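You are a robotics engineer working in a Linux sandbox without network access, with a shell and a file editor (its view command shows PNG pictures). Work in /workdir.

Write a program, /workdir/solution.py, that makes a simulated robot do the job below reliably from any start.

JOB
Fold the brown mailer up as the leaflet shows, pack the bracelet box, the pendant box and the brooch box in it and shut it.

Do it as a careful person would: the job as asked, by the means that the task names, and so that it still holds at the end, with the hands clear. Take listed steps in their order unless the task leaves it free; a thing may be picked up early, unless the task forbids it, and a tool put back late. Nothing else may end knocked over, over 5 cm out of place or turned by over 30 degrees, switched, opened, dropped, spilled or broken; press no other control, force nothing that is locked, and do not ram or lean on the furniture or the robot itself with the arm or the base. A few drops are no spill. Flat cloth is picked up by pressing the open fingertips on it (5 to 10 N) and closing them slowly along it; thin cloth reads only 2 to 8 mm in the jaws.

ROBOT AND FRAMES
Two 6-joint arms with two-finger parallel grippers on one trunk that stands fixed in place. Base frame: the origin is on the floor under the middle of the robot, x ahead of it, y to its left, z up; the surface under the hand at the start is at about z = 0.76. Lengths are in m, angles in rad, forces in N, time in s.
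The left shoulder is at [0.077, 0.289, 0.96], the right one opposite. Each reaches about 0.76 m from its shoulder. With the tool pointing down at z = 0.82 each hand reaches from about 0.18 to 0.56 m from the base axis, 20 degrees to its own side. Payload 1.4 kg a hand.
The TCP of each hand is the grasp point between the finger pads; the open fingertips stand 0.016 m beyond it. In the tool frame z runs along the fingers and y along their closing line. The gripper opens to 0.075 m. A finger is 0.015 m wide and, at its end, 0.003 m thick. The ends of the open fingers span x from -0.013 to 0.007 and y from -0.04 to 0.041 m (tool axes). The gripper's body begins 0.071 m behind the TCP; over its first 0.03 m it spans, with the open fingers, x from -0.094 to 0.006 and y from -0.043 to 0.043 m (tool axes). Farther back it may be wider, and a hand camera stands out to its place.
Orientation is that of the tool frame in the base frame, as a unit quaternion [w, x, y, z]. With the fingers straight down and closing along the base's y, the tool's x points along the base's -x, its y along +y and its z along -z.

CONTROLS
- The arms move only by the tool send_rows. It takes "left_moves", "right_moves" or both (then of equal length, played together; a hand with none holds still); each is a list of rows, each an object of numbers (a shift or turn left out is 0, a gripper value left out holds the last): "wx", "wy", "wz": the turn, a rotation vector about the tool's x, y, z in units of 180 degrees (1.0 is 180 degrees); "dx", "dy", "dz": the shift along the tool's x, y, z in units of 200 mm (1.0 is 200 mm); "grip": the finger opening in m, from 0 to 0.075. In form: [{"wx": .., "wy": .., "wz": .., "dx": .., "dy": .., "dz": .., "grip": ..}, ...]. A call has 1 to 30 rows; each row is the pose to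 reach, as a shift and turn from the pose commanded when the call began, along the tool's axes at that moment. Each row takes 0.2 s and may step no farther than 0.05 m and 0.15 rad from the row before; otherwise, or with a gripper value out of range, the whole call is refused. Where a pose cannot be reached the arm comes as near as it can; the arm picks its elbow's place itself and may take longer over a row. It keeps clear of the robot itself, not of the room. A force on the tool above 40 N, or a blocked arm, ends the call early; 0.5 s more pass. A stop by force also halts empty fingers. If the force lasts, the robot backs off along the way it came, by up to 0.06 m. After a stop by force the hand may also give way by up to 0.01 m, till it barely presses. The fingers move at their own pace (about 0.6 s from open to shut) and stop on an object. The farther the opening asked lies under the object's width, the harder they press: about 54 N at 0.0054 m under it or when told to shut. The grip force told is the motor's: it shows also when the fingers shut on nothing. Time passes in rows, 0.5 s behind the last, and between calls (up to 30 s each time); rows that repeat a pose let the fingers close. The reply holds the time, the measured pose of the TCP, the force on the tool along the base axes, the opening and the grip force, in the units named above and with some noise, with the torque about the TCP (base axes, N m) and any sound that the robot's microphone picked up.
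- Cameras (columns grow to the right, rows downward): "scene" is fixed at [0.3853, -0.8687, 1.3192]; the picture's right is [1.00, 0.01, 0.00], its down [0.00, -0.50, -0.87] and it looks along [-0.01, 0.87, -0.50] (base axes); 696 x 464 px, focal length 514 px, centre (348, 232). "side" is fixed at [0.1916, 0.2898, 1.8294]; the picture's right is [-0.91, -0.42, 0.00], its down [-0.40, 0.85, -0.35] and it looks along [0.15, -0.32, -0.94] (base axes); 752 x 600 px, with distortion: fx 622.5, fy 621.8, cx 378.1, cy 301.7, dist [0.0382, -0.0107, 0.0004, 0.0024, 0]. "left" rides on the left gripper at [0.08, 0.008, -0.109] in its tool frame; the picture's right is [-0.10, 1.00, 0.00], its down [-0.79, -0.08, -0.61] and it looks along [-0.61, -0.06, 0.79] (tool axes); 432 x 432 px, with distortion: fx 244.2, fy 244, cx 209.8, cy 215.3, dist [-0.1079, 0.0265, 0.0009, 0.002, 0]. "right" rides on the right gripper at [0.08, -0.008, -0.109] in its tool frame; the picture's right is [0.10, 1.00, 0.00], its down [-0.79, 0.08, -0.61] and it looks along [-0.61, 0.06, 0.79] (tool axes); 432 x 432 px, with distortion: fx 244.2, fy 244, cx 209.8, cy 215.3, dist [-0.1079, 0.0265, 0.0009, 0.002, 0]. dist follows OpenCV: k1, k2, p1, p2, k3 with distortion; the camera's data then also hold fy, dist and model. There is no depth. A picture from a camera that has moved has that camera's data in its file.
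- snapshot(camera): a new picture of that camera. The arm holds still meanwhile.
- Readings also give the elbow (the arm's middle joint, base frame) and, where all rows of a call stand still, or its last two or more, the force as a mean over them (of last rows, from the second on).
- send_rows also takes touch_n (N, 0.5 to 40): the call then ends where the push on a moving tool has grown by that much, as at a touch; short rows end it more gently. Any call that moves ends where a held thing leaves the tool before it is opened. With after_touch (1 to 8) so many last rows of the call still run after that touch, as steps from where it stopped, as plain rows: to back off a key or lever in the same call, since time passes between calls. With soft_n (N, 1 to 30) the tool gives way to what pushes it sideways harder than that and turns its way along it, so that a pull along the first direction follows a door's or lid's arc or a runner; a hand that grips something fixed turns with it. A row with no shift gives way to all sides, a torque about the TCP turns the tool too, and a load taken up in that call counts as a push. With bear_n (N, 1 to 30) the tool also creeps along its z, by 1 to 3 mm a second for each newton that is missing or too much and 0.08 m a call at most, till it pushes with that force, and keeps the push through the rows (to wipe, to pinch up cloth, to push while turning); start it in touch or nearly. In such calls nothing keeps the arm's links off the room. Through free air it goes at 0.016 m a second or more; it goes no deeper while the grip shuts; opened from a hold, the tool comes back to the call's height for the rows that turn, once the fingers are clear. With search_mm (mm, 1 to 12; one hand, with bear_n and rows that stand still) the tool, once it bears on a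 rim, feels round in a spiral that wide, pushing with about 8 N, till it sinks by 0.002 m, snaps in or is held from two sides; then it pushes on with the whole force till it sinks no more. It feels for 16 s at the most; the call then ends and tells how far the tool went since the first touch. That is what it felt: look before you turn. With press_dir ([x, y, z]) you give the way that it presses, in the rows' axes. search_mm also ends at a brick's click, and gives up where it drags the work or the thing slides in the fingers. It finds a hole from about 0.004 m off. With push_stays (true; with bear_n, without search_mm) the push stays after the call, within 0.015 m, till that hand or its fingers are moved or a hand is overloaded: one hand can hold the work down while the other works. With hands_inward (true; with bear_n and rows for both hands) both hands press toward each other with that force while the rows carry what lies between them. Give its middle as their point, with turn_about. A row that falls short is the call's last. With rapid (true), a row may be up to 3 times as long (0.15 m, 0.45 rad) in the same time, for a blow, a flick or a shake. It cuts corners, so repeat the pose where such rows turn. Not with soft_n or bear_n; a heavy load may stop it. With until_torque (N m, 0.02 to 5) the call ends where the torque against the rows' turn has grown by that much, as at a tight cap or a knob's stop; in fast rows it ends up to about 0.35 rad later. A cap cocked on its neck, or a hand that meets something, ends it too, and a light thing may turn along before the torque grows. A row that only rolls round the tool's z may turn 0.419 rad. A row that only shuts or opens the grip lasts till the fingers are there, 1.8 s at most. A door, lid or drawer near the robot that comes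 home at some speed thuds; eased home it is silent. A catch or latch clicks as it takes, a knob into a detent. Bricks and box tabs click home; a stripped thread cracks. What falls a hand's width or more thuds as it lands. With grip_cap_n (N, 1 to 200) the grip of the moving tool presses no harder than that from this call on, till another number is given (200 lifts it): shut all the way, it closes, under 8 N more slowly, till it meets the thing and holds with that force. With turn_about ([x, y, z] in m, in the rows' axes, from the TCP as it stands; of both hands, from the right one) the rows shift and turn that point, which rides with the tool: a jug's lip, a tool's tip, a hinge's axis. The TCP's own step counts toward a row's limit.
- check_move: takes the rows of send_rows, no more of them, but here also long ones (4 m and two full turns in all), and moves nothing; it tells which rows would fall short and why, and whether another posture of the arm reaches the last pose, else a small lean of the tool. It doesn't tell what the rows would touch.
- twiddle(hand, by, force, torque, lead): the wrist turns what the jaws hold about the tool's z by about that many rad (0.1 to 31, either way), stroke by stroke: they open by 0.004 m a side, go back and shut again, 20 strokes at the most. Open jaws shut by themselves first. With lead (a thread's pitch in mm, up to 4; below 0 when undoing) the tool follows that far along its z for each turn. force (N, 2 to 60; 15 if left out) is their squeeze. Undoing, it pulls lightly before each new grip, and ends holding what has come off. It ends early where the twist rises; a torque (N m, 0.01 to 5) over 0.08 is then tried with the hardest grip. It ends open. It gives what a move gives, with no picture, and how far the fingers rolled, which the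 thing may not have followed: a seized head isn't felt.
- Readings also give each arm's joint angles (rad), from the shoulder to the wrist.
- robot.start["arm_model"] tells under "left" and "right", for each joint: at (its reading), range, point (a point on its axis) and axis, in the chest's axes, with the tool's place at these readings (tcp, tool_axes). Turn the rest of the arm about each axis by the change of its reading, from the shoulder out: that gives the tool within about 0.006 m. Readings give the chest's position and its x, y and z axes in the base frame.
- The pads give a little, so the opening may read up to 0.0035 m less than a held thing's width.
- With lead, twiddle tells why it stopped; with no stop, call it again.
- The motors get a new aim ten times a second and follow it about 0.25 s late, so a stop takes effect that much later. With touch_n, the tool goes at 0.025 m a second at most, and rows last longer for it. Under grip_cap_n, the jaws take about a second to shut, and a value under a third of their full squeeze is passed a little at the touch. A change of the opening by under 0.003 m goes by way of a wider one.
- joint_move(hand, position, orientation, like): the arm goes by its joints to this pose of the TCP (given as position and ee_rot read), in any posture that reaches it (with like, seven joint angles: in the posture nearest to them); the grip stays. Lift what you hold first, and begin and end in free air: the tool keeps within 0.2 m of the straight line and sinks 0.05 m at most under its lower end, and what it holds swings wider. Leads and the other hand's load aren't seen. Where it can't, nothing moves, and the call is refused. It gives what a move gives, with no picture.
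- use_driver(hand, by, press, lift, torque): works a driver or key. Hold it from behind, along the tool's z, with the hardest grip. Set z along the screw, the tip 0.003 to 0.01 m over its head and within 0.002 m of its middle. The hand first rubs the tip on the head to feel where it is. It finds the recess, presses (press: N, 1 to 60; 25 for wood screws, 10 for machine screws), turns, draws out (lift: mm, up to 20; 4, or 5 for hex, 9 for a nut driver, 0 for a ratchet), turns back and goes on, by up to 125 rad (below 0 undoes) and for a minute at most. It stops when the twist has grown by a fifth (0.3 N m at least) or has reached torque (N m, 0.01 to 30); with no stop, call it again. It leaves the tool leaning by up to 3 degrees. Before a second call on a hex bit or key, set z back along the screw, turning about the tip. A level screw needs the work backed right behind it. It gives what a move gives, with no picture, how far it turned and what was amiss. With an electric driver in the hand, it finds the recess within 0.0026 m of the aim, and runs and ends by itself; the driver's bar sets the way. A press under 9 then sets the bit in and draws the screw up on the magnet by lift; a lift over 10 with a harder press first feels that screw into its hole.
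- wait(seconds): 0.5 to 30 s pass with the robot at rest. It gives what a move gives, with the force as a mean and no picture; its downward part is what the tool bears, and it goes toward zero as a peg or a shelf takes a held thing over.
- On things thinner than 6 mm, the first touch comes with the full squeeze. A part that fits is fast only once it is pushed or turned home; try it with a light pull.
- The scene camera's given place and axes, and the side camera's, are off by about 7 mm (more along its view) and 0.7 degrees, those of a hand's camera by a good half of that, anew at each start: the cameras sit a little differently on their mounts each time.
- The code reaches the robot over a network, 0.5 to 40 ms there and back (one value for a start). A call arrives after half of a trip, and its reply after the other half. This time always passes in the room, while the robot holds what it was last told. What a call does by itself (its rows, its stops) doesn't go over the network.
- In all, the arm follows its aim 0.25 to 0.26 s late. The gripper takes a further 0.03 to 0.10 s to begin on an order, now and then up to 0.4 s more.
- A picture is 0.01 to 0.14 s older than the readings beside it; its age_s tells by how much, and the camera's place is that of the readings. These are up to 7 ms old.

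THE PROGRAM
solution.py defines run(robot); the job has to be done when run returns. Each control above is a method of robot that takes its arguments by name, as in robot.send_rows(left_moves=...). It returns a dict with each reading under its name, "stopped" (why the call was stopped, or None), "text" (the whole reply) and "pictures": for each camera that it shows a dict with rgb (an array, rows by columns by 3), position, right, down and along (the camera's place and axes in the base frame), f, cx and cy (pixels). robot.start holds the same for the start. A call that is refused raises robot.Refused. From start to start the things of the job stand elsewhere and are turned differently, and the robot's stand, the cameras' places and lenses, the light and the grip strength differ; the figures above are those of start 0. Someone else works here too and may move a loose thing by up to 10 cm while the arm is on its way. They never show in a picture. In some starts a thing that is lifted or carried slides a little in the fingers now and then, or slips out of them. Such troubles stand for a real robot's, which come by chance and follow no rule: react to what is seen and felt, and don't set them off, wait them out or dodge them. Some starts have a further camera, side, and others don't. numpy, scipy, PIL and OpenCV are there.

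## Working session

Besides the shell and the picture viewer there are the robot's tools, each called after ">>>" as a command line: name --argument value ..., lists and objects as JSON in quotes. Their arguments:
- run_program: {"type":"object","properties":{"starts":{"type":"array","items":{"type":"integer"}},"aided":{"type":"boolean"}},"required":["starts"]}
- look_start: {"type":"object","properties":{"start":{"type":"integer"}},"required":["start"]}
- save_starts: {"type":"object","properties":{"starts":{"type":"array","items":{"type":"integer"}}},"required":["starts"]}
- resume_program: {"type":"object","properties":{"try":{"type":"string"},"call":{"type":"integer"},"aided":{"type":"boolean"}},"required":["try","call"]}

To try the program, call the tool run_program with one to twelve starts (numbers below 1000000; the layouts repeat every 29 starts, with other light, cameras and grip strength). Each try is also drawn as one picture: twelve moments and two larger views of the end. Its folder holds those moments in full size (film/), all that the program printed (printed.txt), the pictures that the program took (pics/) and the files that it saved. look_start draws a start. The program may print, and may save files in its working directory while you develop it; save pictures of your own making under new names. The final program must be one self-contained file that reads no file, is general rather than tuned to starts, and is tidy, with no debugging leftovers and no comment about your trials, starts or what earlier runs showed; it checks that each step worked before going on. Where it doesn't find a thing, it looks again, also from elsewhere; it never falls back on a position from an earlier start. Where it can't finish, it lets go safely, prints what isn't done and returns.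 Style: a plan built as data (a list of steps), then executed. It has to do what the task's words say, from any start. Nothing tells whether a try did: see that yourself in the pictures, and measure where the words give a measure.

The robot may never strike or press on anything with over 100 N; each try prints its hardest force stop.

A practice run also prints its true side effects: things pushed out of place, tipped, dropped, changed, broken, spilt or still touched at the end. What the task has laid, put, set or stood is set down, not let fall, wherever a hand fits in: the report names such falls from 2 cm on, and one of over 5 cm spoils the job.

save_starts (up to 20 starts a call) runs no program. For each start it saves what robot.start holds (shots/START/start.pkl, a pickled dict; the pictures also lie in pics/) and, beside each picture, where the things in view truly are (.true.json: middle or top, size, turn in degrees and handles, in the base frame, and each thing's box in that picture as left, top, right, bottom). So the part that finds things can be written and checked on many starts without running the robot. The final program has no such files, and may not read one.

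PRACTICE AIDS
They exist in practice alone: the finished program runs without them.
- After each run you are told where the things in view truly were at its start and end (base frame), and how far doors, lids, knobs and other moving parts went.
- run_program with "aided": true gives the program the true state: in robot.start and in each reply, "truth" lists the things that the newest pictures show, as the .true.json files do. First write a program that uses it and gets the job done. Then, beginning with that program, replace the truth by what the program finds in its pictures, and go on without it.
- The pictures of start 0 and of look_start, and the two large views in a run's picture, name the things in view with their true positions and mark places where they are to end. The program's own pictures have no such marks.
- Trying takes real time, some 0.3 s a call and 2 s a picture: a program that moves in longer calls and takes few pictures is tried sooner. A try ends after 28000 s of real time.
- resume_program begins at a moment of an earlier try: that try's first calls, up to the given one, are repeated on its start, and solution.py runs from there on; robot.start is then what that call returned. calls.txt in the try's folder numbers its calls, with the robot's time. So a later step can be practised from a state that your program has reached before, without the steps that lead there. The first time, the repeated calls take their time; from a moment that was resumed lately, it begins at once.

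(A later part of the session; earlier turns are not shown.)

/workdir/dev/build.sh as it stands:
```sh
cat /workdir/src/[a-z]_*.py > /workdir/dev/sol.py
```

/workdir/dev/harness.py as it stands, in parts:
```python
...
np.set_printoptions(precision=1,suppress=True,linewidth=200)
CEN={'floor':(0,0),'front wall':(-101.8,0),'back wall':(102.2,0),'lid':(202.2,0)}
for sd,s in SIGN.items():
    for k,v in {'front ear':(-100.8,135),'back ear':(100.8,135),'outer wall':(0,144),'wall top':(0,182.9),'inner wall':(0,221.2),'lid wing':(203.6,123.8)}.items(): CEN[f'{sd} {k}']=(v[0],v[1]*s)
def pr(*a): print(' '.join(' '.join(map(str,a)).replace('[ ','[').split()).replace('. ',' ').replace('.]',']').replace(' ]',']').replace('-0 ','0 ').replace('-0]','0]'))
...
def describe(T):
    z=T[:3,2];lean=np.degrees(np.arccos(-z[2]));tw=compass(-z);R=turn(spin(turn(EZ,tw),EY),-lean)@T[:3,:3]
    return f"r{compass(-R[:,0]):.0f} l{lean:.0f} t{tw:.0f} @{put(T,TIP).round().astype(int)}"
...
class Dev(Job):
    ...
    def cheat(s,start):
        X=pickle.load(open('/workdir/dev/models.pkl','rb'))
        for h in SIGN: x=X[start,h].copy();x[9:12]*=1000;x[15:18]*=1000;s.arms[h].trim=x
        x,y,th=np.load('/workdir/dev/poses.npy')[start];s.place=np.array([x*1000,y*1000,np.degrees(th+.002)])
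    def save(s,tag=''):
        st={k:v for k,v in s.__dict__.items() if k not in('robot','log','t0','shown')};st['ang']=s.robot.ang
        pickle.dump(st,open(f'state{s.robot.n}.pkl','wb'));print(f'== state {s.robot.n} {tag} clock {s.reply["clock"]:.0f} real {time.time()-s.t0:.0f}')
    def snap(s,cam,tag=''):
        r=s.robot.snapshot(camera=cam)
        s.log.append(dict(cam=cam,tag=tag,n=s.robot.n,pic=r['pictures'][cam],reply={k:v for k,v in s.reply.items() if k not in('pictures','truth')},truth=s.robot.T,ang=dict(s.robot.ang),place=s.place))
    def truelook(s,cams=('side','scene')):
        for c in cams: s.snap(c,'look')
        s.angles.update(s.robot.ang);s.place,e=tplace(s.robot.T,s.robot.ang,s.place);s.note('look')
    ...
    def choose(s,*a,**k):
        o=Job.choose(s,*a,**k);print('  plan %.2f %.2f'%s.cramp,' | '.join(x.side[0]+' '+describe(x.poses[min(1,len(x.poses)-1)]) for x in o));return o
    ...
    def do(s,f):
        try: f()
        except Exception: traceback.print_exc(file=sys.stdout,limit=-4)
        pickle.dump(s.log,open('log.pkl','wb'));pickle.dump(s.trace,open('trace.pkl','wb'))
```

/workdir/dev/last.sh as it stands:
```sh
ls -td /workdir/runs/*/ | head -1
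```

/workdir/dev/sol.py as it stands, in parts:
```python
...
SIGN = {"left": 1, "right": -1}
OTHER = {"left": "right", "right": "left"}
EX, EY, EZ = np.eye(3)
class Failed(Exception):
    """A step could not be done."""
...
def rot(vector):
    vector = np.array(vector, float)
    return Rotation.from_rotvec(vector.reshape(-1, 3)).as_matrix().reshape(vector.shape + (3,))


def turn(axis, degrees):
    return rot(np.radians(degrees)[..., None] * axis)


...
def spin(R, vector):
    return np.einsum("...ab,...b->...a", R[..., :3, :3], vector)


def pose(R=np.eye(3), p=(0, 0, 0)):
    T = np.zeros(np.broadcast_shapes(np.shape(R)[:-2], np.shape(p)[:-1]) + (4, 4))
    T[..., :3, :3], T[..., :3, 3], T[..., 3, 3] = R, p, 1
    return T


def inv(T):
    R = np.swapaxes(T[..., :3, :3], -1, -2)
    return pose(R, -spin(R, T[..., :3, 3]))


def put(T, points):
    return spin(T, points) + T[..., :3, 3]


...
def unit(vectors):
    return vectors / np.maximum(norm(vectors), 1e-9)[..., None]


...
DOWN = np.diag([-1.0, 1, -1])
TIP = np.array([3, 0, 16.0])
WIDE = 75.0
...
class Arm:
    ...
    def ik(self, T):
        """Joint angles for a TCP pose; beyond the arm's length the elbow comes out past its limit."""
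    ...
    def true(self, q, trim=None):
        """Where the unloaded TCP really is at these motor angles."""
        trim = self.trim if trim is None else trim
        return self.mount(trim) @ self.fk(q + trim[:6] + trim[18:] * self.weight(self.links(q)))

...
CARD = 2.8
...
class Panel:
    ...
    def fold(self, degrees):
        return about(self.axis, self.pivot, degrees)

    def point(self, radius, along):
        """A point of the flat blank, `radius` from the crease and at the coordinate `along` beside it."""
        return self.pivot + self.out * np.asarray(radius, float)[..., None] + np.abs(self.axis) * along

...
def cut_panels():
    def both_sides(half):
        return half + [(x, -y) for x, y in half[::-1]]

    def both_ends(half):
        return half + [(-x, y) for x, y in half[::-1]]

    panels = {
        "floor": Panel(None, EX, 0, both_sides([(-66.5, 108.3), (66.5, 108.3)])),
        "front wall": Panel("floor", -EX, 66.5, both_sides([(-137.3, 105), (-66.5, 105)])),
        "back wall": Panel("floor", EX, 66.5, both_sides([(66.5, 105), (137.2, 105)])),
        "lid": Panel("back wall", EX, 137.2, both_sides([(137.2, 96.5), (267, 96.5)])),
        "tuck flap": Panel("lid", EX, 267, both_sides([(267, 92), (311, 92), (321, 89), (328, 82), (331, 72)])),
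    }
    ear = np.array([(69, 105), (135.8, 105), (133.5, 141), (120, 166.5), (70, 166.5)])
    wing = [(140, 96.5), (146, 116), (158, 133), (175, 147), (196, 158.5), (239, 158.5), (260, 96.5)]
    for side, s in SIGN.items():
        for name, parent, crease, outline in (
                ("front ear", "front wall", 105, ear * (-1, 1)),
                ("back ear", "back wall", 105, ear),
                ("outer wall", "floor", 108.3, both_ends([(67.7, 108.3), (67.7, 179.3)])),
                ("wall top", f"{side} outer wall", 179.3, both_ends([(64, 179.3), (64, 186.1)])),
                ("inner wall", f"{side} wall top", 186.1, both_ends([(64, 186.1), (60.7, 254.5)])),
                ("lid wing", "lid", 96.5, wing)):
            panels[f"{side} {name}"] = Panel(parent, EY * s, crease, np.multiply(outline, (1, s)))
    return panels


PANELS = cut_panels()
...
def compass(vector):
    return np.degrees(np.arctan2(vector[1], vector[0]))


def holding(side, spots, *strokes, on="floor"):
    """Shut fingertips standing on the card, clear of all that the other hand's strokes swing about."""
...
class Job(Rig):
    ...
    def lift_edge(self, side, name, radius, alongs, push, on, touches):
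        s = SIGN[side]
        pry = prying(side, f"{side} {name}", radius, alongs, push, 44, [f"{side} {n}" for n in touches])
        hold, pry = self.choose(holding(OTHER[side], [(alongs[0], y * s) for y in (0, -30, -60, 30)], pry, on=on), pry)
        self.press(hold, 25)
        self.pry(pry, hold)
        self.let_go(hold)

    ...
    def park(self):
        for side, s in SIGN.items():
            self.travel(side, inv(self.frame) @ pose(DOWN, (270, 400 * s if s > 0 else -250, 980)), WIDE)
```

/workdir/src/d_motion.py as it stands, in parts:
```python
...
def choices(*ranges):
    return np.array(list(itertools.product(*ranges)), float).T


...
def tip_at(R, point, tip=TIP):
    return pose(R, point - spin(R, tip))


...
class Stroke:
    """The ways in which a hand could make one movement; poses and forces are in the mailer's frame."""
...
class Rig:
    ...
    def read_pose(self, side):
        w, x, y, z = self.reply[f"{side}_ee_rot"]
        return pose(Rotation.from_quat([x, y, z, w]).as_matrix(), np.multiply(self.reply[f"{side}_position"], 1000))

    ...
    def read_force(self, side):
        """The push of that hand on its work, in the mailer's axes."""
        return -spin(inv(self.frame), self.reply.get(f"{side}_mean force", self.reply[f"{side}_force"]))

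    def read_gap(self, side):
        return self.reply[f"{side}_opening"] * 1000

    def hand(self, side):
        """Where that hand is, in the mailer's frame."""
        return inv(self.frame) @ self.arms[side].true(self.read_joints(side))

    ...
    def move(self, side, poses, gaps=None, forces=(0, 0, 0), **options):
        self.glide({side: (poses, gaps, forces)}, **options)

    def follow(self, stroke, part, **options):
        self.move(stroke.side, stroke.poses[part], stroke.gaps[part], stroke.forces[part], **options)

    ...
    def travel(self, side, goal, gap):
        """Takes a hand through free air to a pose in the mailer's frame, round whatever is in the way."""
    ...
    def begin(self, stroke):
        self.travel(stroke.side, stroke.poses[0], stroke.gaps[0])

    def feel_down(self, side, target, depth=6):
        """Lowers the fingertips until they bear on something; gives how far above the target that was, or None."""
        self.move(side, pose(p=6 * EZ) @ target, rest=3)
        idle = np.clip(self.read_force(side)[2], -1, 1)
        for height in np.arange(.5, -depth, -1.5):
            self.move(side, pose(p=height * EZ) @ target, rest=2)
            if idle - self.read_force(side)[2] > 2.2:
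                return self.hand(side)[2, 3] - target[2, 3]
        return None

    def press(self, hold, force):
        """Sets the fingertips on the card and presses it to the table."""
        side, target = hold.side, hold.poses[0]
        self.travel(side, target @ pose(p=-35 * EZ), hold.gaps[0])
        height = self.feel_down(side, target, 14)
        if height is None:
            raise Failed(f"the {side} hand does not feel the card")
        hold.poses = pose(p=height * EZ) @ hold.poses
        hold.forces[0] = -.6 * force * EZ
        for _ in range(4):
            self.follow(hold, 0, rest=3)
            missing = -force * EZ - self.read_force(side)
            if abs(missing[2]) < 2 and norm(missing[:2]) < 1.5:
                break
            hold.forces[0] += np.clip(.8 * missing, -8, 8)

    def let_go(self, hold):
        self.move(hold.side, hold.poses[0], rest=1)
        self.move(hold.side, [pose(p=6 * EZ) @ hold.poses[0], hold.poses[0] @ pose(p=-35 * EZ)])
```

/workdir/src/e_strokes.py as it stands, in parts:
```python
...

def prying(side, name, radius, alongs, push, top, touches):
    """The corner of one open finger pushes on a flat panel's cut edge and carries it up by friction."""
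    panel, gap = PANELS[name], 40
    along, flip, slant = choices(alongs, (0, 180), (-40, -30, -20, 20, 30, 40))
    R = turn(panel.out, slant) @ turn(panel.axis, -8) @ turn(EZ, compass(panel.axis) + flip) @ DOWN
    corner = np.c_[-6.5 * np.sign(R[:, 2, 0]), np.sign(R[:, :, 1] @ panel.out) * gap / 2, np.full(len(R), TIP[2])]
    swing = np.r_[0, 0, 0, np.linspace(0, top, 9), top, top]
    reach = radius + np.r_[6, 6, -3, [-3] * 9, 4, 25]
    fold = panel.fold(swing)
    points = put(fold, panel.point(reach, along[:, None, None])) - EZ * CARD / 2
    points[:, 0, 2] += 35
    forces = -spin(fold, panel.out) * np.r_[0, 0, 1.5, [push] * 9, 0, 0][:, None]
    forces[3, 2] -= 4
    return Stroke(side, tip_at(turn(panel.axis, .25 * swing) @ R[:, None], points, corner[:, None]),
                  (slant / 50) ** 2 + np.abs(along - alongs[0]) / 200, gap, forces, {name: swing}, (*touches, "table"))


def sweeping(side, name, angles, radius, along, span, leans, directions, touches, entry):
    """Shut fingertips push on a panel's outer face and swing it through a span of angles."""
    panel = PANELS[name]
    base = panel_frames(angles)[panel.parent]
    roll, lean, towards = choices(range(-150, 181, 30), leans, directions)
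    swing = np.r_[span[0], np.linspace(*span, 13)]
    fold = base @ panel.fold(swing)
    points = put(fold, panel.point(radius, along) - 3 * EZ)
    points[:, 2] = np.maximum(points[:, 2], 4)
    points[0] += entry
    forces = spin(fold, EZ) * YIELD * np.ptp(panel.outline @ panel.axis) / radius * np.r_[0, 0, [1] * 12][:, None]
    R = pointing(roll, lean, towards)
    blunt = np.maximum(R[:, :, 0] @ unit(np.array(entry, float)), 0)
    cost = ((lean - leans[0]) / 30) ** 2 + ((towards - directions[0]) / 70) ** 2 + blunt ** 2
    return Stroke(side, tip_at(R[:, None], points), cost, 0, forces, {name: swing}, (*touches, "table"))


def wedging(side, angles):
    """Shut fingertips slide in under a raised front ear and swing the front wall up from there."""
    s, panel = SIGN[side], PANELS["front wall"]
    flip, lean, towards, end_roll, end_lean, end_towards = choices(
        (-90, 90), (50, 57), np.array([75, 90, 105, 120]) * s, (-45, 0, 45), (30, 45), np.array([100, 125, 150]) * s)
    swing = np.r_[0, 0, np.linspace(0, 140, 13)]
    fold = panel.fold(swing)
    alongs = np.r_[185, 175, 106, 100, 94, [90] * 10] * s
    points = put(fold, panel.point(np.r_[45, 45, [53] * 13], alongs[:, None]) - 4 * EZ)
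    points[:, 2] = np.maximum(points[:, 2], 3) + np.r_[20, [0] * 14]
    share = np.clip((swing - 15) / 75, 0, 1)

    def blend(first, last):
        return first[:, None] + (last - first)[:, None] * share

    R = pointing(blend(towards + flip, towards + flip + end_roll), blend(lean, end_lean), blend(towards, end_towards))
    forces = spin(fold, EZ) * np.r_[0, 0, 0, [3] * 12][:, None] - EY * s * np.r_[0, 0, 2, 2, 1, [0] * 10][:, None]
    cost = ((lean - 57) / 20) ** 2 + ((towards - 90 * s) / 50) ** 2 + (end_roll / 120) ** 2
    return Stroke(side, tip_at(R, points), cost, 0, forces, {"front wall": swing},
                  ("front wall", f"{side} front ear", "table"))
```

```bash
cd /workdir; cat > dev/exp1.py <<'E'
from harness import *
def trial(j,side,name,radius,along,on,tilt,slant,flip,push1,push2,tilt2,follow,steps=(3,6,10,15,22,30,40),lift1=3.5):
    s=SIGN[side];panel=PANELS[f'{side} {name}' if name!='front wall' else name];gap=40
    names=[f'{side} {n}' for n in (('outer wall','wall top','inner wall') if name=='wall top' else (name,))] if name!='front wall' else [name]
    print('--',side,name,'tilt',tilt,'slant',slant,'flip',flip,'push',push1,push2,'tilt2',tilt2,'follow',follow)
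    def P(a,r,t,dz=0):
        R=turn(panel.axis,-t)@turn(panel.out,slant)@turn(EZ,compass(panel.axis)+flip)@DOWN
        c=np.array([-6.5*np.sign(R[2,0])*(slant!=0),np.sign(R[:,1]@panel.out)*gap/2,16])
        return tip_at(R,put(panel.fold(a),panel.point(radius+r,along))+EZ*(dz-1.4),c)
    def F(a,f,d=0): return -spin(panel.fold(a),panel.out)*f-d*EZ
    st=Stroke(side,np.array([[P(0,6,tilt,35),P(0,0,tilt),P(40,-30,tilt)]]),np.zeros(1),gap,touches=('table',*PANELS))
    spots=[(along,y*s) for y in (0,-30,-60)] if name!='front wall' else [(30,along)]
    hold,st=j.choose(holding(OTHER[side],spots,st,on=on),st,limit=1e3)
    j.press(hold,25);j.truelook(());j.begin(st)
    out=[]
    def tell(tag,T):
        f=j.read_force(side);lag=put(j.hand(side),TIP)-put(T,TIP)
        out.append(f"{tag}:{'/'.join('%.1f'%j.robot.ang.get(n,-9) for n in names)} f{-f@panel.out:.0f},{f[2]:.0f} l{-lag@panel.out:.0f},{lag[2]:.1f}");return -lag@panel.out
    try:
        h=j.feel_down(side,P(0,6,tilt));out.append('h%.1f'%h)
        j.move(side,[P(0,6,tilt,h+.3),P(0,-1,tilt,h+.3)],forces=[F(0,0),F(0,1)],speed=20)
        j.move(side,P(0,-1,tilt,h),forces=F(0,push1,3),rest=1);tell('push',P(0,-1,tilt,h))
        j.move(side,P(lift1,-1,tilt,h),forces=F(lift1,push1),speed=20);tell('lift',P(lift1,-1,tilt,h))
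        j.move(side,P(lift1,6,tilt,h),speed=20);tell('off',P(lift1,6,tilt,h))
        h=j.feel_down(side,P(0,6,tilt2));out.append('h%.1f'%h)
        j.move(side,[P(0,6,tilt2,h),P(0,-1,tilt2,h)],forces=[F(0,0,1),F(0,3,1)],speed=20);tell('near',P(0,-1,tilt2,h))
        j.move(side,P(0,-1,tilt2,h),forces=F(0,push2,1),rest=1);tell('push',P(0,-1,tilt2,h))
        for a in steps:
            T=P(a,-1,tilt2-follow*min(a,22),h);j.move(side,T,forces=F(a,push2),speed=30)
            if tell(str(a),T)>10 and j.robot.ang.get(names[-1],0)<5: break
        j.move(side,[P(a,10,tilt2,h),P(a,25,tilt2,30)]);tell('end',T)
    finally: print('  ',' | '.join(out))
    j.let_go(hold);j.truelook(())
E
cat > solution.py <<'E'
import sys; sys.path.insert(0,'/workdir/dev')
from exp1 import *
def run(robot):
    j=Dev(robot);j.cheat(5)
    def f():
        j.park();j.truelook(('side',))
        trial(j,'left','wall top',75.2,0,'floor',8,0,0,5,5,30,0,lift1=8)
        trial(j,'left','back ear',61.5,95,'back wall',8,0,0,4,5,12,-1)
        j.snap('left')
        trial(j,'left','lid wing',62,206,'lid',8,20,0,4,6,8,-1)
        j.park();j.truelook(('side',))
        trial(j,'left','front wall',70.8,25,'floor',8,0,0,5,8,8,-.7)
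        j.park()
        trial(j,'right','wall top',75.2,0,'floor',8,0,180,5,6,15,-1,lift1=8)
        trial(j,'right','back ear',61.5,95,'back wall',8,-20,180,4,6,8,0)
    j.do(f)
E
cd dev; python3 -c "
from harness import *
for n,sl,fl in (('left wall top',0,0),('left lid wing',20,0),('front wall',0,0),('right wall top',0,180),('right back ear',-20,180)):
    p=PANELS[n];print(n,describe(pose(turn(p.axis,-8)@turn(p.out,sl)@turn(EZ,compass(p.axis)+fl)@DOWN)))
"
```

```text
left wall top r-0 l8 t90 @[ -3  -2 -16]
left lid wing r-1 l21 t21 @[ -8  -2 -14]
front wall r90 l8 t-180 @[  2  -3 -16]
right wall top r-0 l8 t-90 @[ -3   2 -16]
right back ear r1 l21 t-21 @[ -8   2 -14]
```

```bash
cd /workdir; sed -i "s/206,'lid',8,20,0/206,'lid',8,-20,0/" solution.py
```

```text
(no output)
```

>>> run_program --starts '[5]' --aided true

```text
start 5: the program ran to its end; ended at 4 s after 3 calls; force stops 0; side effects: none; picture: runs/027_start5/film.png
truly, at the start (base frame, m): brown mailer middle [0.383, 0.129, 0.761], turned -98.0 degrees; bracelet box middle [0.332, -0.202, 0.769], turned 156.0 degrees; brown mailer inside top [0.387, 0.128, 0.763], turned -98.0 degrees; pendant box middle [0.534, -0.173, 0.769], turned -10.0 degrees; brooch box middle [0.64, -0.115, 0.769], turned -15.0 degrees; brown mailer right front ear middle [0.264, 0.009, 0.761], turned to -0.0 degrees (shut 90.0, open 0.0); brown mailer front wall middle [0.282, 0.143, 0.761], turned to 0.0 degrees (shut 90.0, open 0.0); brown mailer right outer wall middle [0.363, -0.014, 0.761], turned to 0.0 degrees (shut 90.0, open 0.0); brown mailer right wall top middle [0.357, -0.052, 0.761], turned to 0.0 degrees (shut 90.0, open 0.0); brown mailer right inner wall middle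 [0.352, -0.09, 0.761], turned to 0.0 degrees (shut 90.0, open 0.0); brown mailer left front ear middle [0.302, 0.277, 0.761], turned to -0.0 degrees (shut 90.0, open 0.0); brown mailer right back ear middle [0.464, -0.019, 0.761], turned to 0.0 degrees (shut 90.0, open 0.0); brown mailer back wall middle [0.484, 0.115, 0.761], turned to -0.0 degrees (shut 90.0, open 0.0); brown mailer left outer wall middle [0.403, 0.272, 0.761], turned to 0.0 degrees (shut 90.0, open 0.0); brown mailer left wall top middle [0.408, 0.31, 0.761], turned to 0.0 degrees (shut 90.0, open 0.0); brown mailer left back ear middle [0.501, 0.249, 0.761], turned to 0.0 degrees (shut 90.0, open 0.0)
truly, at the end (base frame, m): brown mailer middle [0.383, 0.129, 0.761], turned -98.0 degrees; bracelet box middle [0.332, -0.202, 0.769], turned 156.0 degrees; brown mailer inside top [0.387, 0.128, 0.763], turned -98.0 degrees; pendant box middle [0.534, -0.173, 0.769], turned -10.0 degrees; brooch box middle [0.64, -0.115, 0.769], turned -15.0 degrees; brown mailer left front ear middle [0.302, 0.277, 0.761], turned to -0.0 degrees (shut 90.0, open 0.0); brown mailer left inner wall middle [0.413, 0.348, 0.761], turned to 0.0 degrees (shut 90.0, open 0.0); brown mailer left wall top middle [0.408, 0.31, 0.761], turned to 0.0 degrees (shut 90.0, open 0.0); brown mailer right inner wall middle [0.352, -0.09, 0.761], turned to 0.0 degrees (shut 90.0, open 0.0); brown mailer left outer wall middle [0.403, 0.272, 0.761], turned to 0.0 degrees (shut 90.0, open 0.0); brown mailer right wall top middle [0.357, -0.052, 0.761], turned to 0.0 degrees (shut 90.0, open 0.0); brown mailer right outer wall middle [0.363, -0.014, 0.761], turned to 0.0 degrees (shut 90.0, open 0.0); brown mailer right front ear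 middle [0.264, 0.009, 0.761], turned to -0.0 degrees (shut 90.0, open 0.0); brown mailer front wall middle [0.282, 0.143, 0.761], turned to 0.0 degrees (shut 90.0, open 0.0); glue gun trigger middle [0.501, -0.444, 0.813], turned to -0.0 degrees (shut 0.0, open 20.0); brown mailer left back ear middle [0.501, 0.249, 0.761], turned to 0.0 degrees (shut 90.0, open 0.0)
truly, parts that move: brown mailer right front ear turns from 90 (shut) to 0 (open) degrees: -0 at the start, -0 to -0 on the way, -0 at the end; brown mailer front wall turns from 90 (shut) to 0 (open) degrees: 0 at the start, 0 to 0 on the way, 0 at the end; brown mailer right outer wall turns from 90 (shut) to 0 (open) degrees: 0 at the start, 0 to 0 on the way, 0 at the end; brown mailer right wall top turns from 90 (shut) to 0 (open) degrees: 0 at the start, 0 to 0 on the way, 0 at the end; brown mailer right inner wall turns from 90 (shut) to 0 (open) degrees: 0 at the start, 0 to 0 on the way, 0 at the end; brown mailer left front ear turns from 90 (shut) to 0 (open) degrees: -0 at the start, -0 to -0 on the way, -0 at the end; brown mailer right back ear turns from 90 (shut) to 0 (open) degrees: 0 at the start, 0 to 0 on the way, 0 at the end; brown mailer back wall turns from 90 (shut) to 0 (open) degrees: -0 at the start, -0 to -0 on the way, -0 at the end
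```

```bash
cd /workdir; grep -v -e look -e plan $(sh dev/last.sh)out.txt
```

```text
-- left wall top tilt 8 slant 0 flip 0 push 5 5 tilt2 30 follow 0
Traceback (most recent call last):
  File "/workdir/dev/harness.py", line 57, in choose
  File "/workdir/dev/sol.py", line 498, in choose
    its_ways, its_cramp, its_balls = self.rate(stroke, 30)
                                     ~~~~~~~~~^^^^^^^^^^^^
  File "/workdir/dev/sol.py", line 486, in rate
    crowding, balls = self.crowding(stroke.side, poses[ways], stroke.gaps[some], angles, stroke.touches)
                      ~~~~~~~~~~~~~^^^^^^^^^^^^^^^^^^^^^^^^^^^^^^^^^^^^^^^^^^^^^^^^^^^^^^^^^^^^^^^^^^^^^
  File "/workdir/dev/sol.py", line 452, in crowding
    loose = np.concatenate([card_distance(local[..., :FINGERS, :], angles, touches),
ValueError: zero-dimensional arrays cannot be concatenated
```

```bash
cd /workdir; sed -i "s/touches=('table',\*PANELS)/touches=('table',on,*names)/" dev/exp1.py
cat > dev/try.py <<'E'
import sys,os,runpy;sys.path.insert(0,'/workdir/dev')
from harness import *
import harness
os.makedirs('/tmp/fake',exist_ok=True);os.chdir('/tmp/fake')
class Refused(Exception): pass
class Fake:
    Refused=Refused
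    def __init__(s): s.T={h:pose(DOWN,(300,150*SIGN[h],980)) for h in SIGN};s.g={h:.075 for h in SIGN};s.t=0;s.start=s.rep()
    def rep(s):
        r={'stopped':None,'clock':s.t,'text':''}
        for h,T in s.T.items():
            x,y,z,w=Rotation.from_matrix(T[:3,:3]).as_quat();r.update({h+'_position':T[:3,3]/1000,h+'_ee_rot':[w,x,y,z],h+'_force':[0,0,0],h+'_opening':s.g[h]})
        return r
    def send_rows(s,**k):
        for h in SIGN:
            if h+'_moves' in k:
                m=k[h+'_moves'][-1];n=len(k[h+'_moves']);s.T[h]=s.T[h]@pose(rot(np.pi*np.array([m['wx'],m['wy'],m['wz']])),200*np.array([m['dx'],m['dy'],m['dz']]));s.g[h]=m['grip']
        s.t+=.5+.2*n;return s.rep()
    def wait(s,seconds): s.t+=seconds;return s.rep()
    def snapshot(s,camera): return {'pictures':{camera:None}}
def fd(s,side,target,*a): s.move(side,target);return 0
Dev.feel_down=fd;Dev.hand=lambda s,side:inv(s.frame)@s.arms[side].pose;Dev.read_force=lambda s,side:spin(inv(s.frame),s.arms[side].force)
Dev.note=lambda *a,**k:None
i0=Dev.__init__
def init(s,robot,*a,**k):
    i0(s,robot,*a,**k)
    for h in SIGN: robot.T[h]=s.arms[h].aim
Dev.__init__=init
out=sys.stdout;f=Fake();runpy.run_path('/workdir/solution.py')['run'](f);sys.stdout=out;print(open('out.txt').read(),'robot time %.0f'%f.t)
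E
python3 dev/try.py | tail -8
```

```text
   h0.0 | push:-9.0 f5,-3 l-0,0.0 | lift:-9.0 f5,-0 l-0,0.0 | off:-9.0 f0,0 l0,0.0 | h0.0 | near:-9.0 f3,-1 l-0,0.0 | push:-9.0 f8,-1 l-0,0.0 | 3:-9.0 f8,-0 l0,0.0 | 6:-9.0 f8,-1 l0,-0.0 | 10:-9.0 f8,-1 l0,-0.0 | 15:-9.0 f8,-2 l-0,0.0 | 22:-9.0 f7,-3 l-0,-0.0 | 30:-9.0 f7,-4 l-0,-0.0 | 40:-9.0 f6,-5 l0,-0.0 | end:-9.0 f0,0 l-18,41.6
-- right wall top tilt 8 slant 0 flip 180 push 5 6 tilt2 15 follow -1
  plan 0.00 0.00 l r-135 l0 t-180 @[0 0 3] | r r-0 l8 t-90 @[  -3 -235    3]
   h0.0 | push:-9.0/-9.0/-9.0 f5,-3 l-0,0.0 | lift:-9.0/-9.0/-9.0 f5,-1 l-0,-0.0 | off:-9.0/-9.0/-9.0 f0,0 l-0,0.0 | h0.0 | near:-9.0/-9.0/-9.0 f3,-1 l-0,0.0 | push:-9.0/-9.0/-9.0 f6,-1 l-0,0.0 | 3:-9.0/-9.0/-9.0 f6,-0 l-0,0.0 | 6:-9.0/-9.0/-9.0 f6,-1 l-0,-0.0 | 10:-9.0/-9.0/-9.0 f6,-1 l-0,0.0 | 15:-9.0/-9.0/-9.0 f6,-2 l-0,0.0 | 22:-9.0/-9.0/-9.0 f6,-2 l-0,0.0 | 30:-9.0/-9.0/-9.0 f5,-3 l-0,0.0 | 40:-9.0/-9.0/-9.0 f5,-4 l-0,0.0 | end:-9.0/-9.0/-9.0 f0,0 l-17,39.9
-- right back ear tilt 8 slant -20 flip 180 push 4 6 tilt2 8 follow 0
  plan 51.33 51.33 l r45 l0 t-180 @[95  0  3] | r r1 l21 t-21 @[  86 -147    6]
   h0.0 | push:-9.0 f4,-3 l-0,-0.0 | lift:-9.0 f4,-0 l-0,-0.0 | off:-9.0 f0,0 l-0,-0.0 | h0.0 | near:-9.0 f3,-1 l-0,-0.0 | push:-9.0 f6,-1 l-0,-0.0 | 3:-9.0 f6,-0 l-0,-0.0 | 6:-9.0 f6,-1 l-0,0.0 | 10:-9.0 f6,-1 l0,-0.0 | 15:-9.0 f6,-2 l-0,0.0 | 22:-9.0 f6,-2 l-0,0.0 | 30:-9.0 f5,-3 l0,-0.0 | 40:-9.0 f5,-4 l0,0.0 | end:-9.0 f0,0 l-20,46.7
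 robot time 207
```

>>> run_program --starts '[5]' --aided true

```text
start 5: the program ran to its end; ended at 262 s after 189 calls; force stops 0; side effects: sample mailer back is still touched; picture: runs/028_start5/film.png
truly, at the start (base frame, m): brown mailer middle [0.383, 0.129, 0.761], turned -98.0 degrees; bracelet box middle [0.332, -0.202, 0.769], turned 156.0 degrees; brown mailer inside top [0.387, 0.128, 0.763], turned -98.0 degrees; pendant box middle [0.534, -0.173, 0.769], turned -10.0 degrees; brooch box middle [0.64, -0.115, 0.769], turned -15.0 degrees; brown mailer right front ear middle [0.264, 0.009, 0.761], turned to -0.0 degrees (shut 90.0, open 0.0); brown mailer front wall middle [0.282, 0.143, 0.761], turned to 0.0 degrees (shut 90.0, open 0.0); brown mailer right outer wall middle [0.363, -0.014, 0.761], turned to 0.0 degrees (shut 90.0, open 0.0); brown mailer right wall top middle [0.357, -0.052, 0.761], turned to 0.0 degrees (shut 90.0, open 0.0); brown mailer right inner wall middle [0.352, -0.09, 0.761], turned to 0.0 degrees (shut 90.0, open 0.0); brown mailer left front ear middle [0.302, 0.277, 0.761], turned to -0.0 degrees (shut 90.0, open 0.0); brown mailer right back ear middle [0.464, -0.019, 0.761], turned to 0.0 degrees (shut 90.0, open 0.0); brown mailer back wall middle [0.484, 0.115, 0.761], turned to -0.0 degrees (shut 90.0, open 0.0); brown mailer left outer wall middle [0.403, 0.272, 0.761], turned to 0.0 degrees (shut 90.0, open 0.0); brown mailer left wall top middle [0.408, 0.31, 0.761], turned to 0.0 degrees (shut 90.0, open 0.0); brown mailer left back ear middle [0.501, 0.249, 0.761], turned to 0.0 degrees (shut 90.0, open 0.0)
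truly, at the end (base frame, m): brown mailer middle [0.376, 0.127, 0.762], turned -100.0 degrees; bracelet box middle [0.332, -0.202, 0.769], turned 156.0 degrees; brown mailer inside top [0.38, 0.126, 0.763], turned -100.0 degrees; pendant box middle [0.534, -0.173, 0.769], turned -10.0 degrees; brooch box middle [0.64, -0.115, 0.769], turned -15.0 degrees; brown mailer back wall middle [0.477, 0.11, 0.761], turned to 0.0 degrees (shut 90.0, open 0.0); brown mailer right back ear middle [0.453, -0.023, 0.762], turned to 0.1 degrees (shut 90.0, open 0.0); brown mailer right lid wing middle [0.556, -0.029, 0.762], turned to 0.1 degrees (shut 90.0, open 0.0); brown mailer lid middle [0.576, 0.094, 0.762], turned to 0.0 degrees (shut 90.0, open 0.0); brown mailer right outer wall middle [0.352, -0.015, 0.762], turned to 0.5 degrees (shut 90.0, open 0.0); brown mailer left back ear middle [0.498, 0.243, 0.768], turned to 13.0 degrees (shut 90.0, open 0.0); brown mailer right wall top middle [0.346, -0.053, 0.762], turned to -0.5 degrees (shut 90.0, open 0.0); brown mailer right inner wall middle [0.339, -0.091, 0.762], turned to -0.6 degrees (shut 90.0, open 0.0); brown mailer left lid wing middle [0.597, 0.215, 0.762], turned to 0.1 degrees (shut 90.0, open 0.0); brown mailer left outer wall middle [0.4, 0.269, 0.762], turned to 0.3 degrees (shut 90.0, open 0.0); brown mailer front wall middle [0.276, 0.144, 0.768], turned to 10.2 degrees (shut 90.0, open 0.0)
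truly, parts that move: brown mailer right front ear turns from 90 (shut) to 0 (open) degrees: -0 at the start, -0 to -0 on the way, -0 at the end; brown mailer front wall turns from 90 (shut) to 0 (open) degrees: 0 at the start, 0 to 26.7 on the way, 10.2 at the end; brown mailer right outer wall turns from 90 (shut) to 0 (open) degrees: 0 at the start, 0 to 8.2 on the way, 0.5 at the end; brown mailer right wall top turns from 90 (shut) to 0 (open) degrees: 0 at the start, -0.5 to 9.7 on the way, -0.5 at the end; brown mailer right inner wall turns from 90 (shut) to 0 (open) degrees: 0 at the start, -0.6 to 9.3 on the way, -0.6 at the end; brown mailer left front ear turns from 90 (shut) to 0 (open) degrees: -0 at the start, -0 to -0 on the way, 0 at the end; brown mailer right back ear turns from 90 (shut) to 0 (open) degrees: 0 at the start, 0 to 0.1 on the way, 0.1 at the end; brown mailer back wall turns from 90 (shut) to 0 (open) degrees: -0 at the start, -0 to -0 on the way, 0 at the end
```

```bash
cd /workdir; grep -v -e look -e plan $(sh dev/last.sh)out.txt
```

```text
-- left wall top tilt 8 slant 0 flip 0 push 5 5 tilt2 30 follow 0
   h-1.2 | push:0.0/-0.0/-0.0 f4,-4 l3,0.3 | lift:2.2/1.0/0.7 f5,1 l3,-1.5 | off:0.3/1.2/1.0 f-0,-0 l1,0.3 | h-0.2 | near:0.2/1.2/1.0 f1,-2 l3,0.7 | push:0.2/1.2/1.0 f3,-0 l4,0.9 | 3:1.0/1.2/1.0 f5,-0 l4,-0.6 | 6:1.9/1.2/1.0 f3,0 l4,-1.9 | 10:3.3/1.9/1.6 f3,1 l3,-2.1 | 15:4.5/3.1/2.7 f4,1 l2,-2.1 | 22:6.7/5.5/5.0 f3,0 l3,-2.2 | 30:9.0/7.2/6.7 f2,-1 l2,-2.9 | 40:12.0/9.3/8.6 f3,1 l0,-4.5 | end:0.6/-0.7/-0.6 f-1,1 l-20,45.5
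-- left back ear tilt 8 slant 0 flip 0 push 4 5 tilt2 12 follow -1
   h-1.3 | push:0.0 f5,-5 l2,0.0 | lift:0.3 f4,1 l3,-1.7 | off:1.0 f0,-0 l1,-0.5 | h-1.1 | near:1.0 f3,-2 l3,0.8 | push:1.0 f4,-1 l3,0.9 | 3:2.3 f4,0 l3,-0.1 | 6:5.8 f2,-0 l3,-0.2 | 10:9.9 f3,-0 l3,0.2 | 15:14.0 f3,0 l3,-1.0 | 22:20.0 f2,-0 l2,-2.0 | 30:25.5 f4,-0 l1,-4.7 | 40:34.2 f2,1 l1,-6.3 | end:13.1 f-0,0 l-14,41.0
-- left lid wing tilt 8 slant -20 flip 0 push 4 6 tilt2 8 follow -1
   h-1.3 | push:0.1 f3,-6 l2,-0.5 | lift:0.7 f3,-0 l4,-2.3 | off:0.2 f0,-0 l1,-1.5 | h-1.2 | near:0.1 f2,-2 l3,-0.2 | push:0.1 f6,-4 l5,0.0 | 3:2.1 f5,0 l5,-0.8 | 6:2.9 f6,0 l5,-2.4 | 10:7.9 f4,2 l4,-1.8 | 15:10.6 f5,0 l3,-3.4 | 22:0.0 f0,-0 l16,1.4 | end:0.1 f-1,0 l-21,32.8
-- left front wall tilt 8 slant 0 flip 0 push 5 8 tilt2 8 follow -0.7
   h-1.0 | push:-0.0 f6,-3 l2,0.6 | lift:2.6 f5,2 l2,0.1 | off:1.2 f-1,0 l1,1.1 | h-1.2 | near:0.8 f4,-5 l1,0.7 | push:0.9 f7,-1 l4,1.6 | 3:3.9 f6,1 l3,1.5 | 6:6.5 f6,1 l3,1.1 | 10:9.8 f6,1 l3,0.2 | 15:14.1 f5,1 l2,-0.6 | 22:19.8 f4,3 l1,-1.6 | 30:26.7 f4,4 l-1,-3.0 | 40:10.1 f-0,0 l9,3.6 | end:10.2 f0,1 l-18,42.2
-- right wall top tilt 8 slant 0 flip 180 push 5 6 tilt2 15 follow -1
   h-1.1 | push:0.0/-0.0/-0.0 f6,-4 l2,0.2 | lift:2.5/1.4/1.2 f4,1 l2,0.5 | off:0.4/1.2/1.3 f-1,0 l1,0.7 | h-1.0 | near:0.1/1.2/1.2 f4,-1 l2,1.0 | push:0.1/1.1/1.2 f5,-0 l3,1.3 | 3:1.5/1.1/1.2 f4,1 l3,1.2 | 6:2.7/1.6/1.3 f4,0 l3,1.1 | 10:3.4/2.6/2.3 f4,1 l3,0.3 | 15:4.4/4.3/4.0 f2,0 l2,0.5 | 22:7.1/5.4/5.0 f3,0 l2,-0.1 | 30:7.8/7.4/6.9 f3,-0 l-1,-2.9 | 40:8.2/9.7/9.3 f3,0 l-5,-7.0 | end:0.5/-0.5/-0.6 f0,0 l-14,39.8
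-- right back ear tilt 8 slant -20 flip 180 push 4 6 tilt2 8 follow 0
   
Traceback (most recent call last):
  File "/workdir/dev/harness.py", line 63, in do
    try: f()
         ~^^
  File "solution.py", line 15, in f
    trial(j,'right','back ear',61.5,95,'back wall',8,-20,180,4,6,8,0)
    ~~~~~^^^^^^^^^^^^^^^^^^^^^^^^^^^^^^^^^^^^^^^^^^^^^^^^^^^^^^^^^^^^
  File "/workdir/dev/exp1.py", line 20, in trial
    h=j.feel_down(side,P(0,6,tilt));out.append('h%.1f'%h)
                                               ~~~~~~~^~
TypeError: must be real number, not NoneType
```

```bash
cd /workdir; python3 - <<'E'
p='src/e_strokes.py';s=open(p).read()
a=s.index('def prying');b=s.index('def sweeping')
s=s[:a]+'''def prying(side, name, alongs, push, path, swings, tilts=(28, 22)):
    """The pad of one open finger catches a flat panel's cut edge and carries it along a path.

    Each row of the path holds the fingertip's way in from the flat edge, its height, the share of the
    hand's full tilt and the share of the push; swings tells the angles that the card takes meanwhile.
    """
    panel, gap = PANELS[name], 40
    inward, height, tilted, pushed = np.r_[[(-6, 35, 0, 0), (-6, 0, 0, 0), (1, 0, 0, 3 / push), (1, 0, 0, 1)], path].T
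    along, flip, slant, tilt = choices(alongs, (0, 180), range(-40, 41, 10), tilts)
    R = turn(panel.out, slant) @ turn(EZ, compass(panel.axis) + flip) @ DOWN
    corner = np.c_[-6.5 * np.sign(R[:, 2, 0].round(3)), np.sign(R[:, :, 1] @ panel.out) * gap / 2, 0 * tilt + TIP[2]]
    R = turn(panel.axis, -8 - (tilt[:, None] - 8) * tilted) @ R[:, None]
    points = panel.point(panel.length - inward, along[:, None, None]) + (height - CARD / 2)[:, None] * EZ
    forces = -panel.out * push * pushed[:, None]
    forces[2:4, 2] = -1.5
    cost = (slant / 30) ** 2 + np.abs(along - alongs[0]) / 200 + np.abs(tilt - tilts[0]) / 20
    return Stroke(side, tip_at(R, points, corner[:, None]), cost, gap, forces,
                  {name: np.r_[0, 0, 0, 0, angles] for name, angles in swings.items()}, (*swings, "table"))


def arc(name, angles, radii):
    """Way in from the flat edge and height of points on a panel's outer face."""
    a = np.radians(angles)
    return np.c_[PANELS[name].length - radii * np.cos(a) - 2 * np.sin(a), radii * np.sin(a) + 2 * (1 - np.cos(a))]


'''+s[b:s.index('def wedging')]
open(p,'w').write(s)
p='src/d_motion.py';s=open(p).read()
a=s.index('    def feel_down');b=s.index('    def press')
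s=s[:a]+'''    def feel_down(self, side, target, depth=7):
        """Lowers the fingertips until they bear on something; gives how far above the target that was, or None."""
        self.move(side, pose(p=6 * EZ) @ target, rest=2)
        idle = np.clip(self.read_force(side)[2], -1, 1)
        for height in np.arange(0, -depth, -1.5):
            self.move(side, pose(p=height * EZ) @ target, rest=2)
            if idle - self.read_force(side)[2] > 2.2:
                return self.hand(side)[2, 3] - target[2, 3]
        return None

'''+s[b:]
open(p,'w').write(s)
E
cat > src/f_job.py <<'E'
# ---------------------------------------------------------------- the job

class Job(Rig):
    def note(self, *a): pass

    def catch_edge(self, stroke):
        """Lifts an edge a little and lets it go: it then stands just proud enough for the finger to get under it."""
        side, poses, forces = stroke.side, stroke.poses, stroke.forces
        inward = unit(forces[3] * (1, 1, 0))
        self.begin(stroke)
        height = self.feel_down(side, poses[1])
        poses = pose(p=(-4 if height is None else height) * EZ) @ poses
        if height is not None:
            raised = pose(p=6 * EZ) @ poses
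            self.move(side, pose(p=.3 * EZ) @ poses[1:3], forces=[0 * inward, inward], speed=20)
            self.move(side, poses[2], forces=4.5 * inward - 3 * EZ)
            self.move(side, raised[2], forces=4.5 * inward, speed=20)
            self.note("nick", side, raised[2])
            self.move(side, raised[1], speed=20)
            poses = pose(p=(self.feel_down(side, poses[1]) or 0) * EZ) @ poses
        stroke = replace(stroke, poses=poses)
        self.follow(stroke, slice(1, 3), speed=20)
        self.follow(stroke, 3)
        self.note("push", side, poses[3])
        return stroke

    def pry(self, stroke, checked):
        """Gets under an edge and follows the stroke up to a moment at which the card still holds the finger back."""
        for attempt in range(4):
            caught = self.catch_edge(stroke)
            self.follow(caught, slice(4, checked + 1), speed=30, rest=1)
            self.note("pry", stroke.side, caught.poses[checked])
            ahead = put(self.hand(stroke.side), TIP) - put(caught.poses[checked], TIP)
            free = put(inv(self.frame) @ self.arms[stroke.side].true(self.arms[stroke.side].ik(self.arms[stroke.side].aim)), TIP) - put(caught.poses[checked], TIP)
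            if ahead @ free < .55 * free @ free:
                return caught
            self.move(stroke.side, [pose(p=15 * EZ) @ caught.poses[checked], pose(p=15 * EZ) @ caught.poses[0]])
        raise Failed("the edge slips off the finger")

    def sweep(self, stroke, dwell=6):
        self.begin(stroke)
        self.follow(stroke, slice(1, 2), rest=2)
        self.note("in", stroke.side, stroke.poses[1])
        self.follow(stroke, slice(2, 7), rest=2)
        self.note("half", stroke.side, stroke.poses[6])
        self.follow(stroke, slice(7, None))
        self.wait(dwell)
        self.note("top", stroke.side, stroke.poses[-1])
        self.move(stroke.side, stroke.poses[:5:-1])
        self.note("back", stroke.side, stroke.poses[6])

    def wing_sweep(self, side, span):
        s = SIGN[side]
        return sweeping(side, "back wall", self.angles, 148, 135 * s, span, (50, 42, 58),
                        np.array([90, 75, 105, 120, 60, 135]) * s, (f"{side} lid wing",), (0, 45 * s, 2))

    def back_wall(self, side="left"):
        s, wing = SIGN[side], f"{side} lid wing"
        angles = np.array([3, 6, 10, 15, 22, 30, 40, 40])
        path = np.c_[arc(wing, angles, np.r_[[61] * 7, 80]), np.minimum(angles / 15, 1), [1] * 5 + [.8, .5, 0]]
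        pry = prying(side, wing, (204,), 5, path, {wing: angles})
        sweep = self.wing_sweep(side, (-1, 85))
        hold, pry, sweep = self.choose(holding(OTHER[side], [(x, y * s) for y in (30, 60) for x in (0, -30)], pry, sweep), pry, sweep)
        self.press(hold, 28)
        self.follow(self.pry(pry, 7), slice(8, 11), speed=40, rest=8)
        self.note("top", side, pry.poses[10])
        self.follow(pry, 11)
        self.truelook(())
        self.sweep(sweep, 3)
        self.move(side, pose(p=(0, 40 * s, 0)) @ sweep.poses[6])
        self.let_go(hold)

    def back_over(self, side="left"):
        s = SIGN[side]
        sweep = self.wing_sweep(side, (30, 140))
        hold, sweep = self.choose(holding(OTHER[side], [(x, -215 * s) for x in (10, -10)], sweep, on=f"{OTHER[side]} inner wall"), sweep)
        self.press(hold, 25)
        self.sweep(sweep)
        self.move(side, pose(p=(0, 40 * s, 0)) @ sweep.poses[5])
        self.let_go(hold)

    def front_wall(self, side="left"):
        s = SIGN[side]
        angles = np.array([3, 6, 10, 15, 22, 30, 38, 50, 65, 80, 100, 120, 140])
        radii = np.interp(angles, (30, 60), (70, 55))
        path = np.c_[arc("front wall", angles, radii), np.minimum(angles / 15, 1), np.interp(angles, (35, 65, 140), (1, .4, .25))]
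        pry = prying(side, "front wall", (25 * s, 45 * s), 8, path, {"front wall": angles})
        hold, pry = self.choose(holding(OTHER[side], [(x, y * s) for y in (0, -30, -60) for x in (15, 30)], pry), pry)
        self.press(hold, 28)
        caught = self.pry(pry, 7)
        for part in (slice(8, 10), slice(10, 12), slice(12, 14), slice(14, 17)):
            self.follow(caught, part, speed=40)
            self.note("fold", side, caught.poses[part][-1])
        self.wait(6)
        self.move(side, caught.poses[:11:-1])
        self.note("off")
        self.let_go(hold)

    def park(self):
        for side, s in SIGN.items():
            self.travel(side, inv(self.frame) @ pose(DOWN, (270, 400 * s if s > 0 else -250, 980)), WIDE)


E
sh dev/build.sh
cat > solution.py <<'E'
import sys; sys.path.insert(0,'/workdir/dev')
from harness import *
def run(robot):
    j=Dev(robot);j.cheat(5)
    def f():
        j.park();j.truelook(('side',))
        for fn,side in (('back_wall','left'),('back_over','right'),('front_wall','left')):
            getattr(j,fn)(side);j.park();j.truelook(('scene','side'));j.save(fn)
    j.do(f)
E
python3 dev/try.py
```

```text
  plan 0.00 0.72 r r135 l15 t-120 @[ 0 30  3] | l r1 l21 t159 @[207 145   4] | l r-30 l50 t120 @[214 135   4]
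== state 33 back_wall clock 56 real 2
  plan 0.00 0.00 l r-0 l0 t-180 @[ 10 215   3] | r r-60 l50 t-90 @[ 196 -135   73]
== state 51 back_over clock 91 real 3
  plan 0.00 0.56 r r45 l28 t-80 @[15  0  4] | l r90 l8 t-180 @[-123   42    3]
== state 78 front_wall clock 137 real 4
 robot time 137
```

>>> run_program --starts '[5]' --aided true

```text
start 5: the program ran to its end; ended at 165 s after 95 calls; force stops 0; side effects: none; picture: runs/029_start5/film.png
truly, at the start (base frame, m): brown mailer middle [0.383, 0.129, 0.761], turned -98.0 degrees; bracelet box middle [0.332, -0.202, 0.769], turned 156.0 degrees; brown mailer inside top [0.387, 0.128, 0.763], turned -98.0 degrees; pendant box middle [0.534, -0.173, 0.769], turned -10.0 degrees; brooch box middle [0.64, -0.115, 0.769], turned -15.0 degrees; brown mailer right front ear middle [0.264, 0.009, 0.761], turned to -0.0 degrees (shut 90.0, open 0.0); brown mailer front wall middle [0.282, 0.143, 0.761], turned to 0.0 degrees (shut 90.0, open 0.0); brown mailer right outer wall middle [0.363, -0.014, 0.761], turned to 0.0 degrees (shut 90.0, open 0.0); brown mailer right wall top middle [0.357, -0.052, 0.761], turned to 0.0 degrees (shut 90.0, open 0.0); brown mailer right inner wall middle [0.352, -0.09, 0.761], turned to 0.0 degrees (shut 90.0, open 0.0); brown mailer left front ear middle [0.302, 0.277, 0.761], turned to -0.0 degrees (shut 90.0, open 0.0); brown mailer right back ear middle [0.464, -0.019, 0.761], turned to 0.0 degrees (shut 90.0, open 0.0); brown mailer back wall middle [0.484, 0.115, 0.761], turned to -0.0 degrees (shut 90.0, open 0.0); brown mailer left outer wall middle [0.403, 0.272, 0.761], turned to 0.0 degrees (shut 90.0, open 0.0); brown mailer left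 wall top middle [0.408, 0.31, 0.761], turned to 0.0 degrees (shut 90.0, open 0.0); brown mailer left back ear middle [0.501, 0.249, 0.761], turned to 0.0 degrees (shut 90.0, open 0.0)
truly, at the end (base frame, m): brown mailer middle [0.383, 0.128, 0.761], turned -99.0 degrees; bracelet box middle [0.332, -0.202, 0.769], turned 156.0 degrees; brown mailer inside top [0.387, 0.127, 0.763], turned -99.0 degrees; pendant box middle [0.534, -0.173, 0.769], turned -10.0 degrees; brooch box middle [0.64, -0.115, 0.769], turned -15.0 degrees; brown mailer left front ear middle [0.332, 0.273, 0.795], turned to -1.1 degrees (shut 90.0, open 0.0); brown mailer left inner wall middle [0.418, 0.346, 0.762], turned to 0.2 degrees (shut 90.0, open 0.0); brown mailer left wall top middle [0.412, 0.308, 0.762], turned to -0.3 degrees (shut 90.0, open 0.0); brown mailer right inner wall middle [0.347, -0.09, 0.762], turned to -0.0 degrees (shut 90.0, open 0.0); brown mailer left outer wall middle [0.406, 0.27, 0.762], turned to 0.0 degrees (shut 90.0, open 0.0); brown mailer right wall top middle [0.353, -0.053, 0.762], turned to -0.0 degrees (shut 90.0, open 0.0); brown mailer right front ear middle [0.288, 0.006, 0.795], turned to -1.1 degrees (shut 90.0, open 0.0); brown mailer front wall middle [0.311, 0.14, 0.796], turned to 79.4 degrees (shut 90.0, open 0.0); brown mailer right outer wall middle [0.359, -0.014, 0.762], turned to 0.1 degrees (shut 90.0, open 0.0); glue gun trigger middle [0.501, -0.444, 0.813], turned to -0.0 degrees (shut 0.0, open 20.0); brown mailer left back ear middle [0.504, 0.245, 0.762], turned to 0.0 degrees (shut 90.0, open 0.0)
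truly, parts that move: brown mailer right front ear turns from 90 (shut) to 0 (open) degrees: -0 at the start, -3.2 to -0 on the way, -1.1 at the end; brown mailer front wall turns from 90 (shut) to 0 (open) degrees: 0 at the start, 0 to 136.2 on the way, 79.4 at the end; brown mailer right outer wall turns from 90 (shut) to 0 (open) degrees: 0 at the start, 0 to 0.3 on the way, 0.1 at the end; brown mailer right wall top turns from 90 (shut) to 0 (open) degrees: 0 at the start, 0 to 0 on the way, -0 at the end; brown mailer right inner wall turns from 90 (shut) to 0 (open) degrees: 0 at the start, 0 to 0 on the way, -0 at the end; brown mailer left front ear turns from 90 (shut) to 0 (open) degrees: -0 at the start, -3.2 to -0 on the way, -1.1 at the end; brown mailer right back ear turns from 90 (shut) to 0 (open) degrees: 0 at the start, 0 to 0 on the way, 0 at the end; brown mailer back wall turns from 90 (shut) to 0 (open) degrees: -0 at the start, -0 to 4.2 on the way, 0 at the end
```

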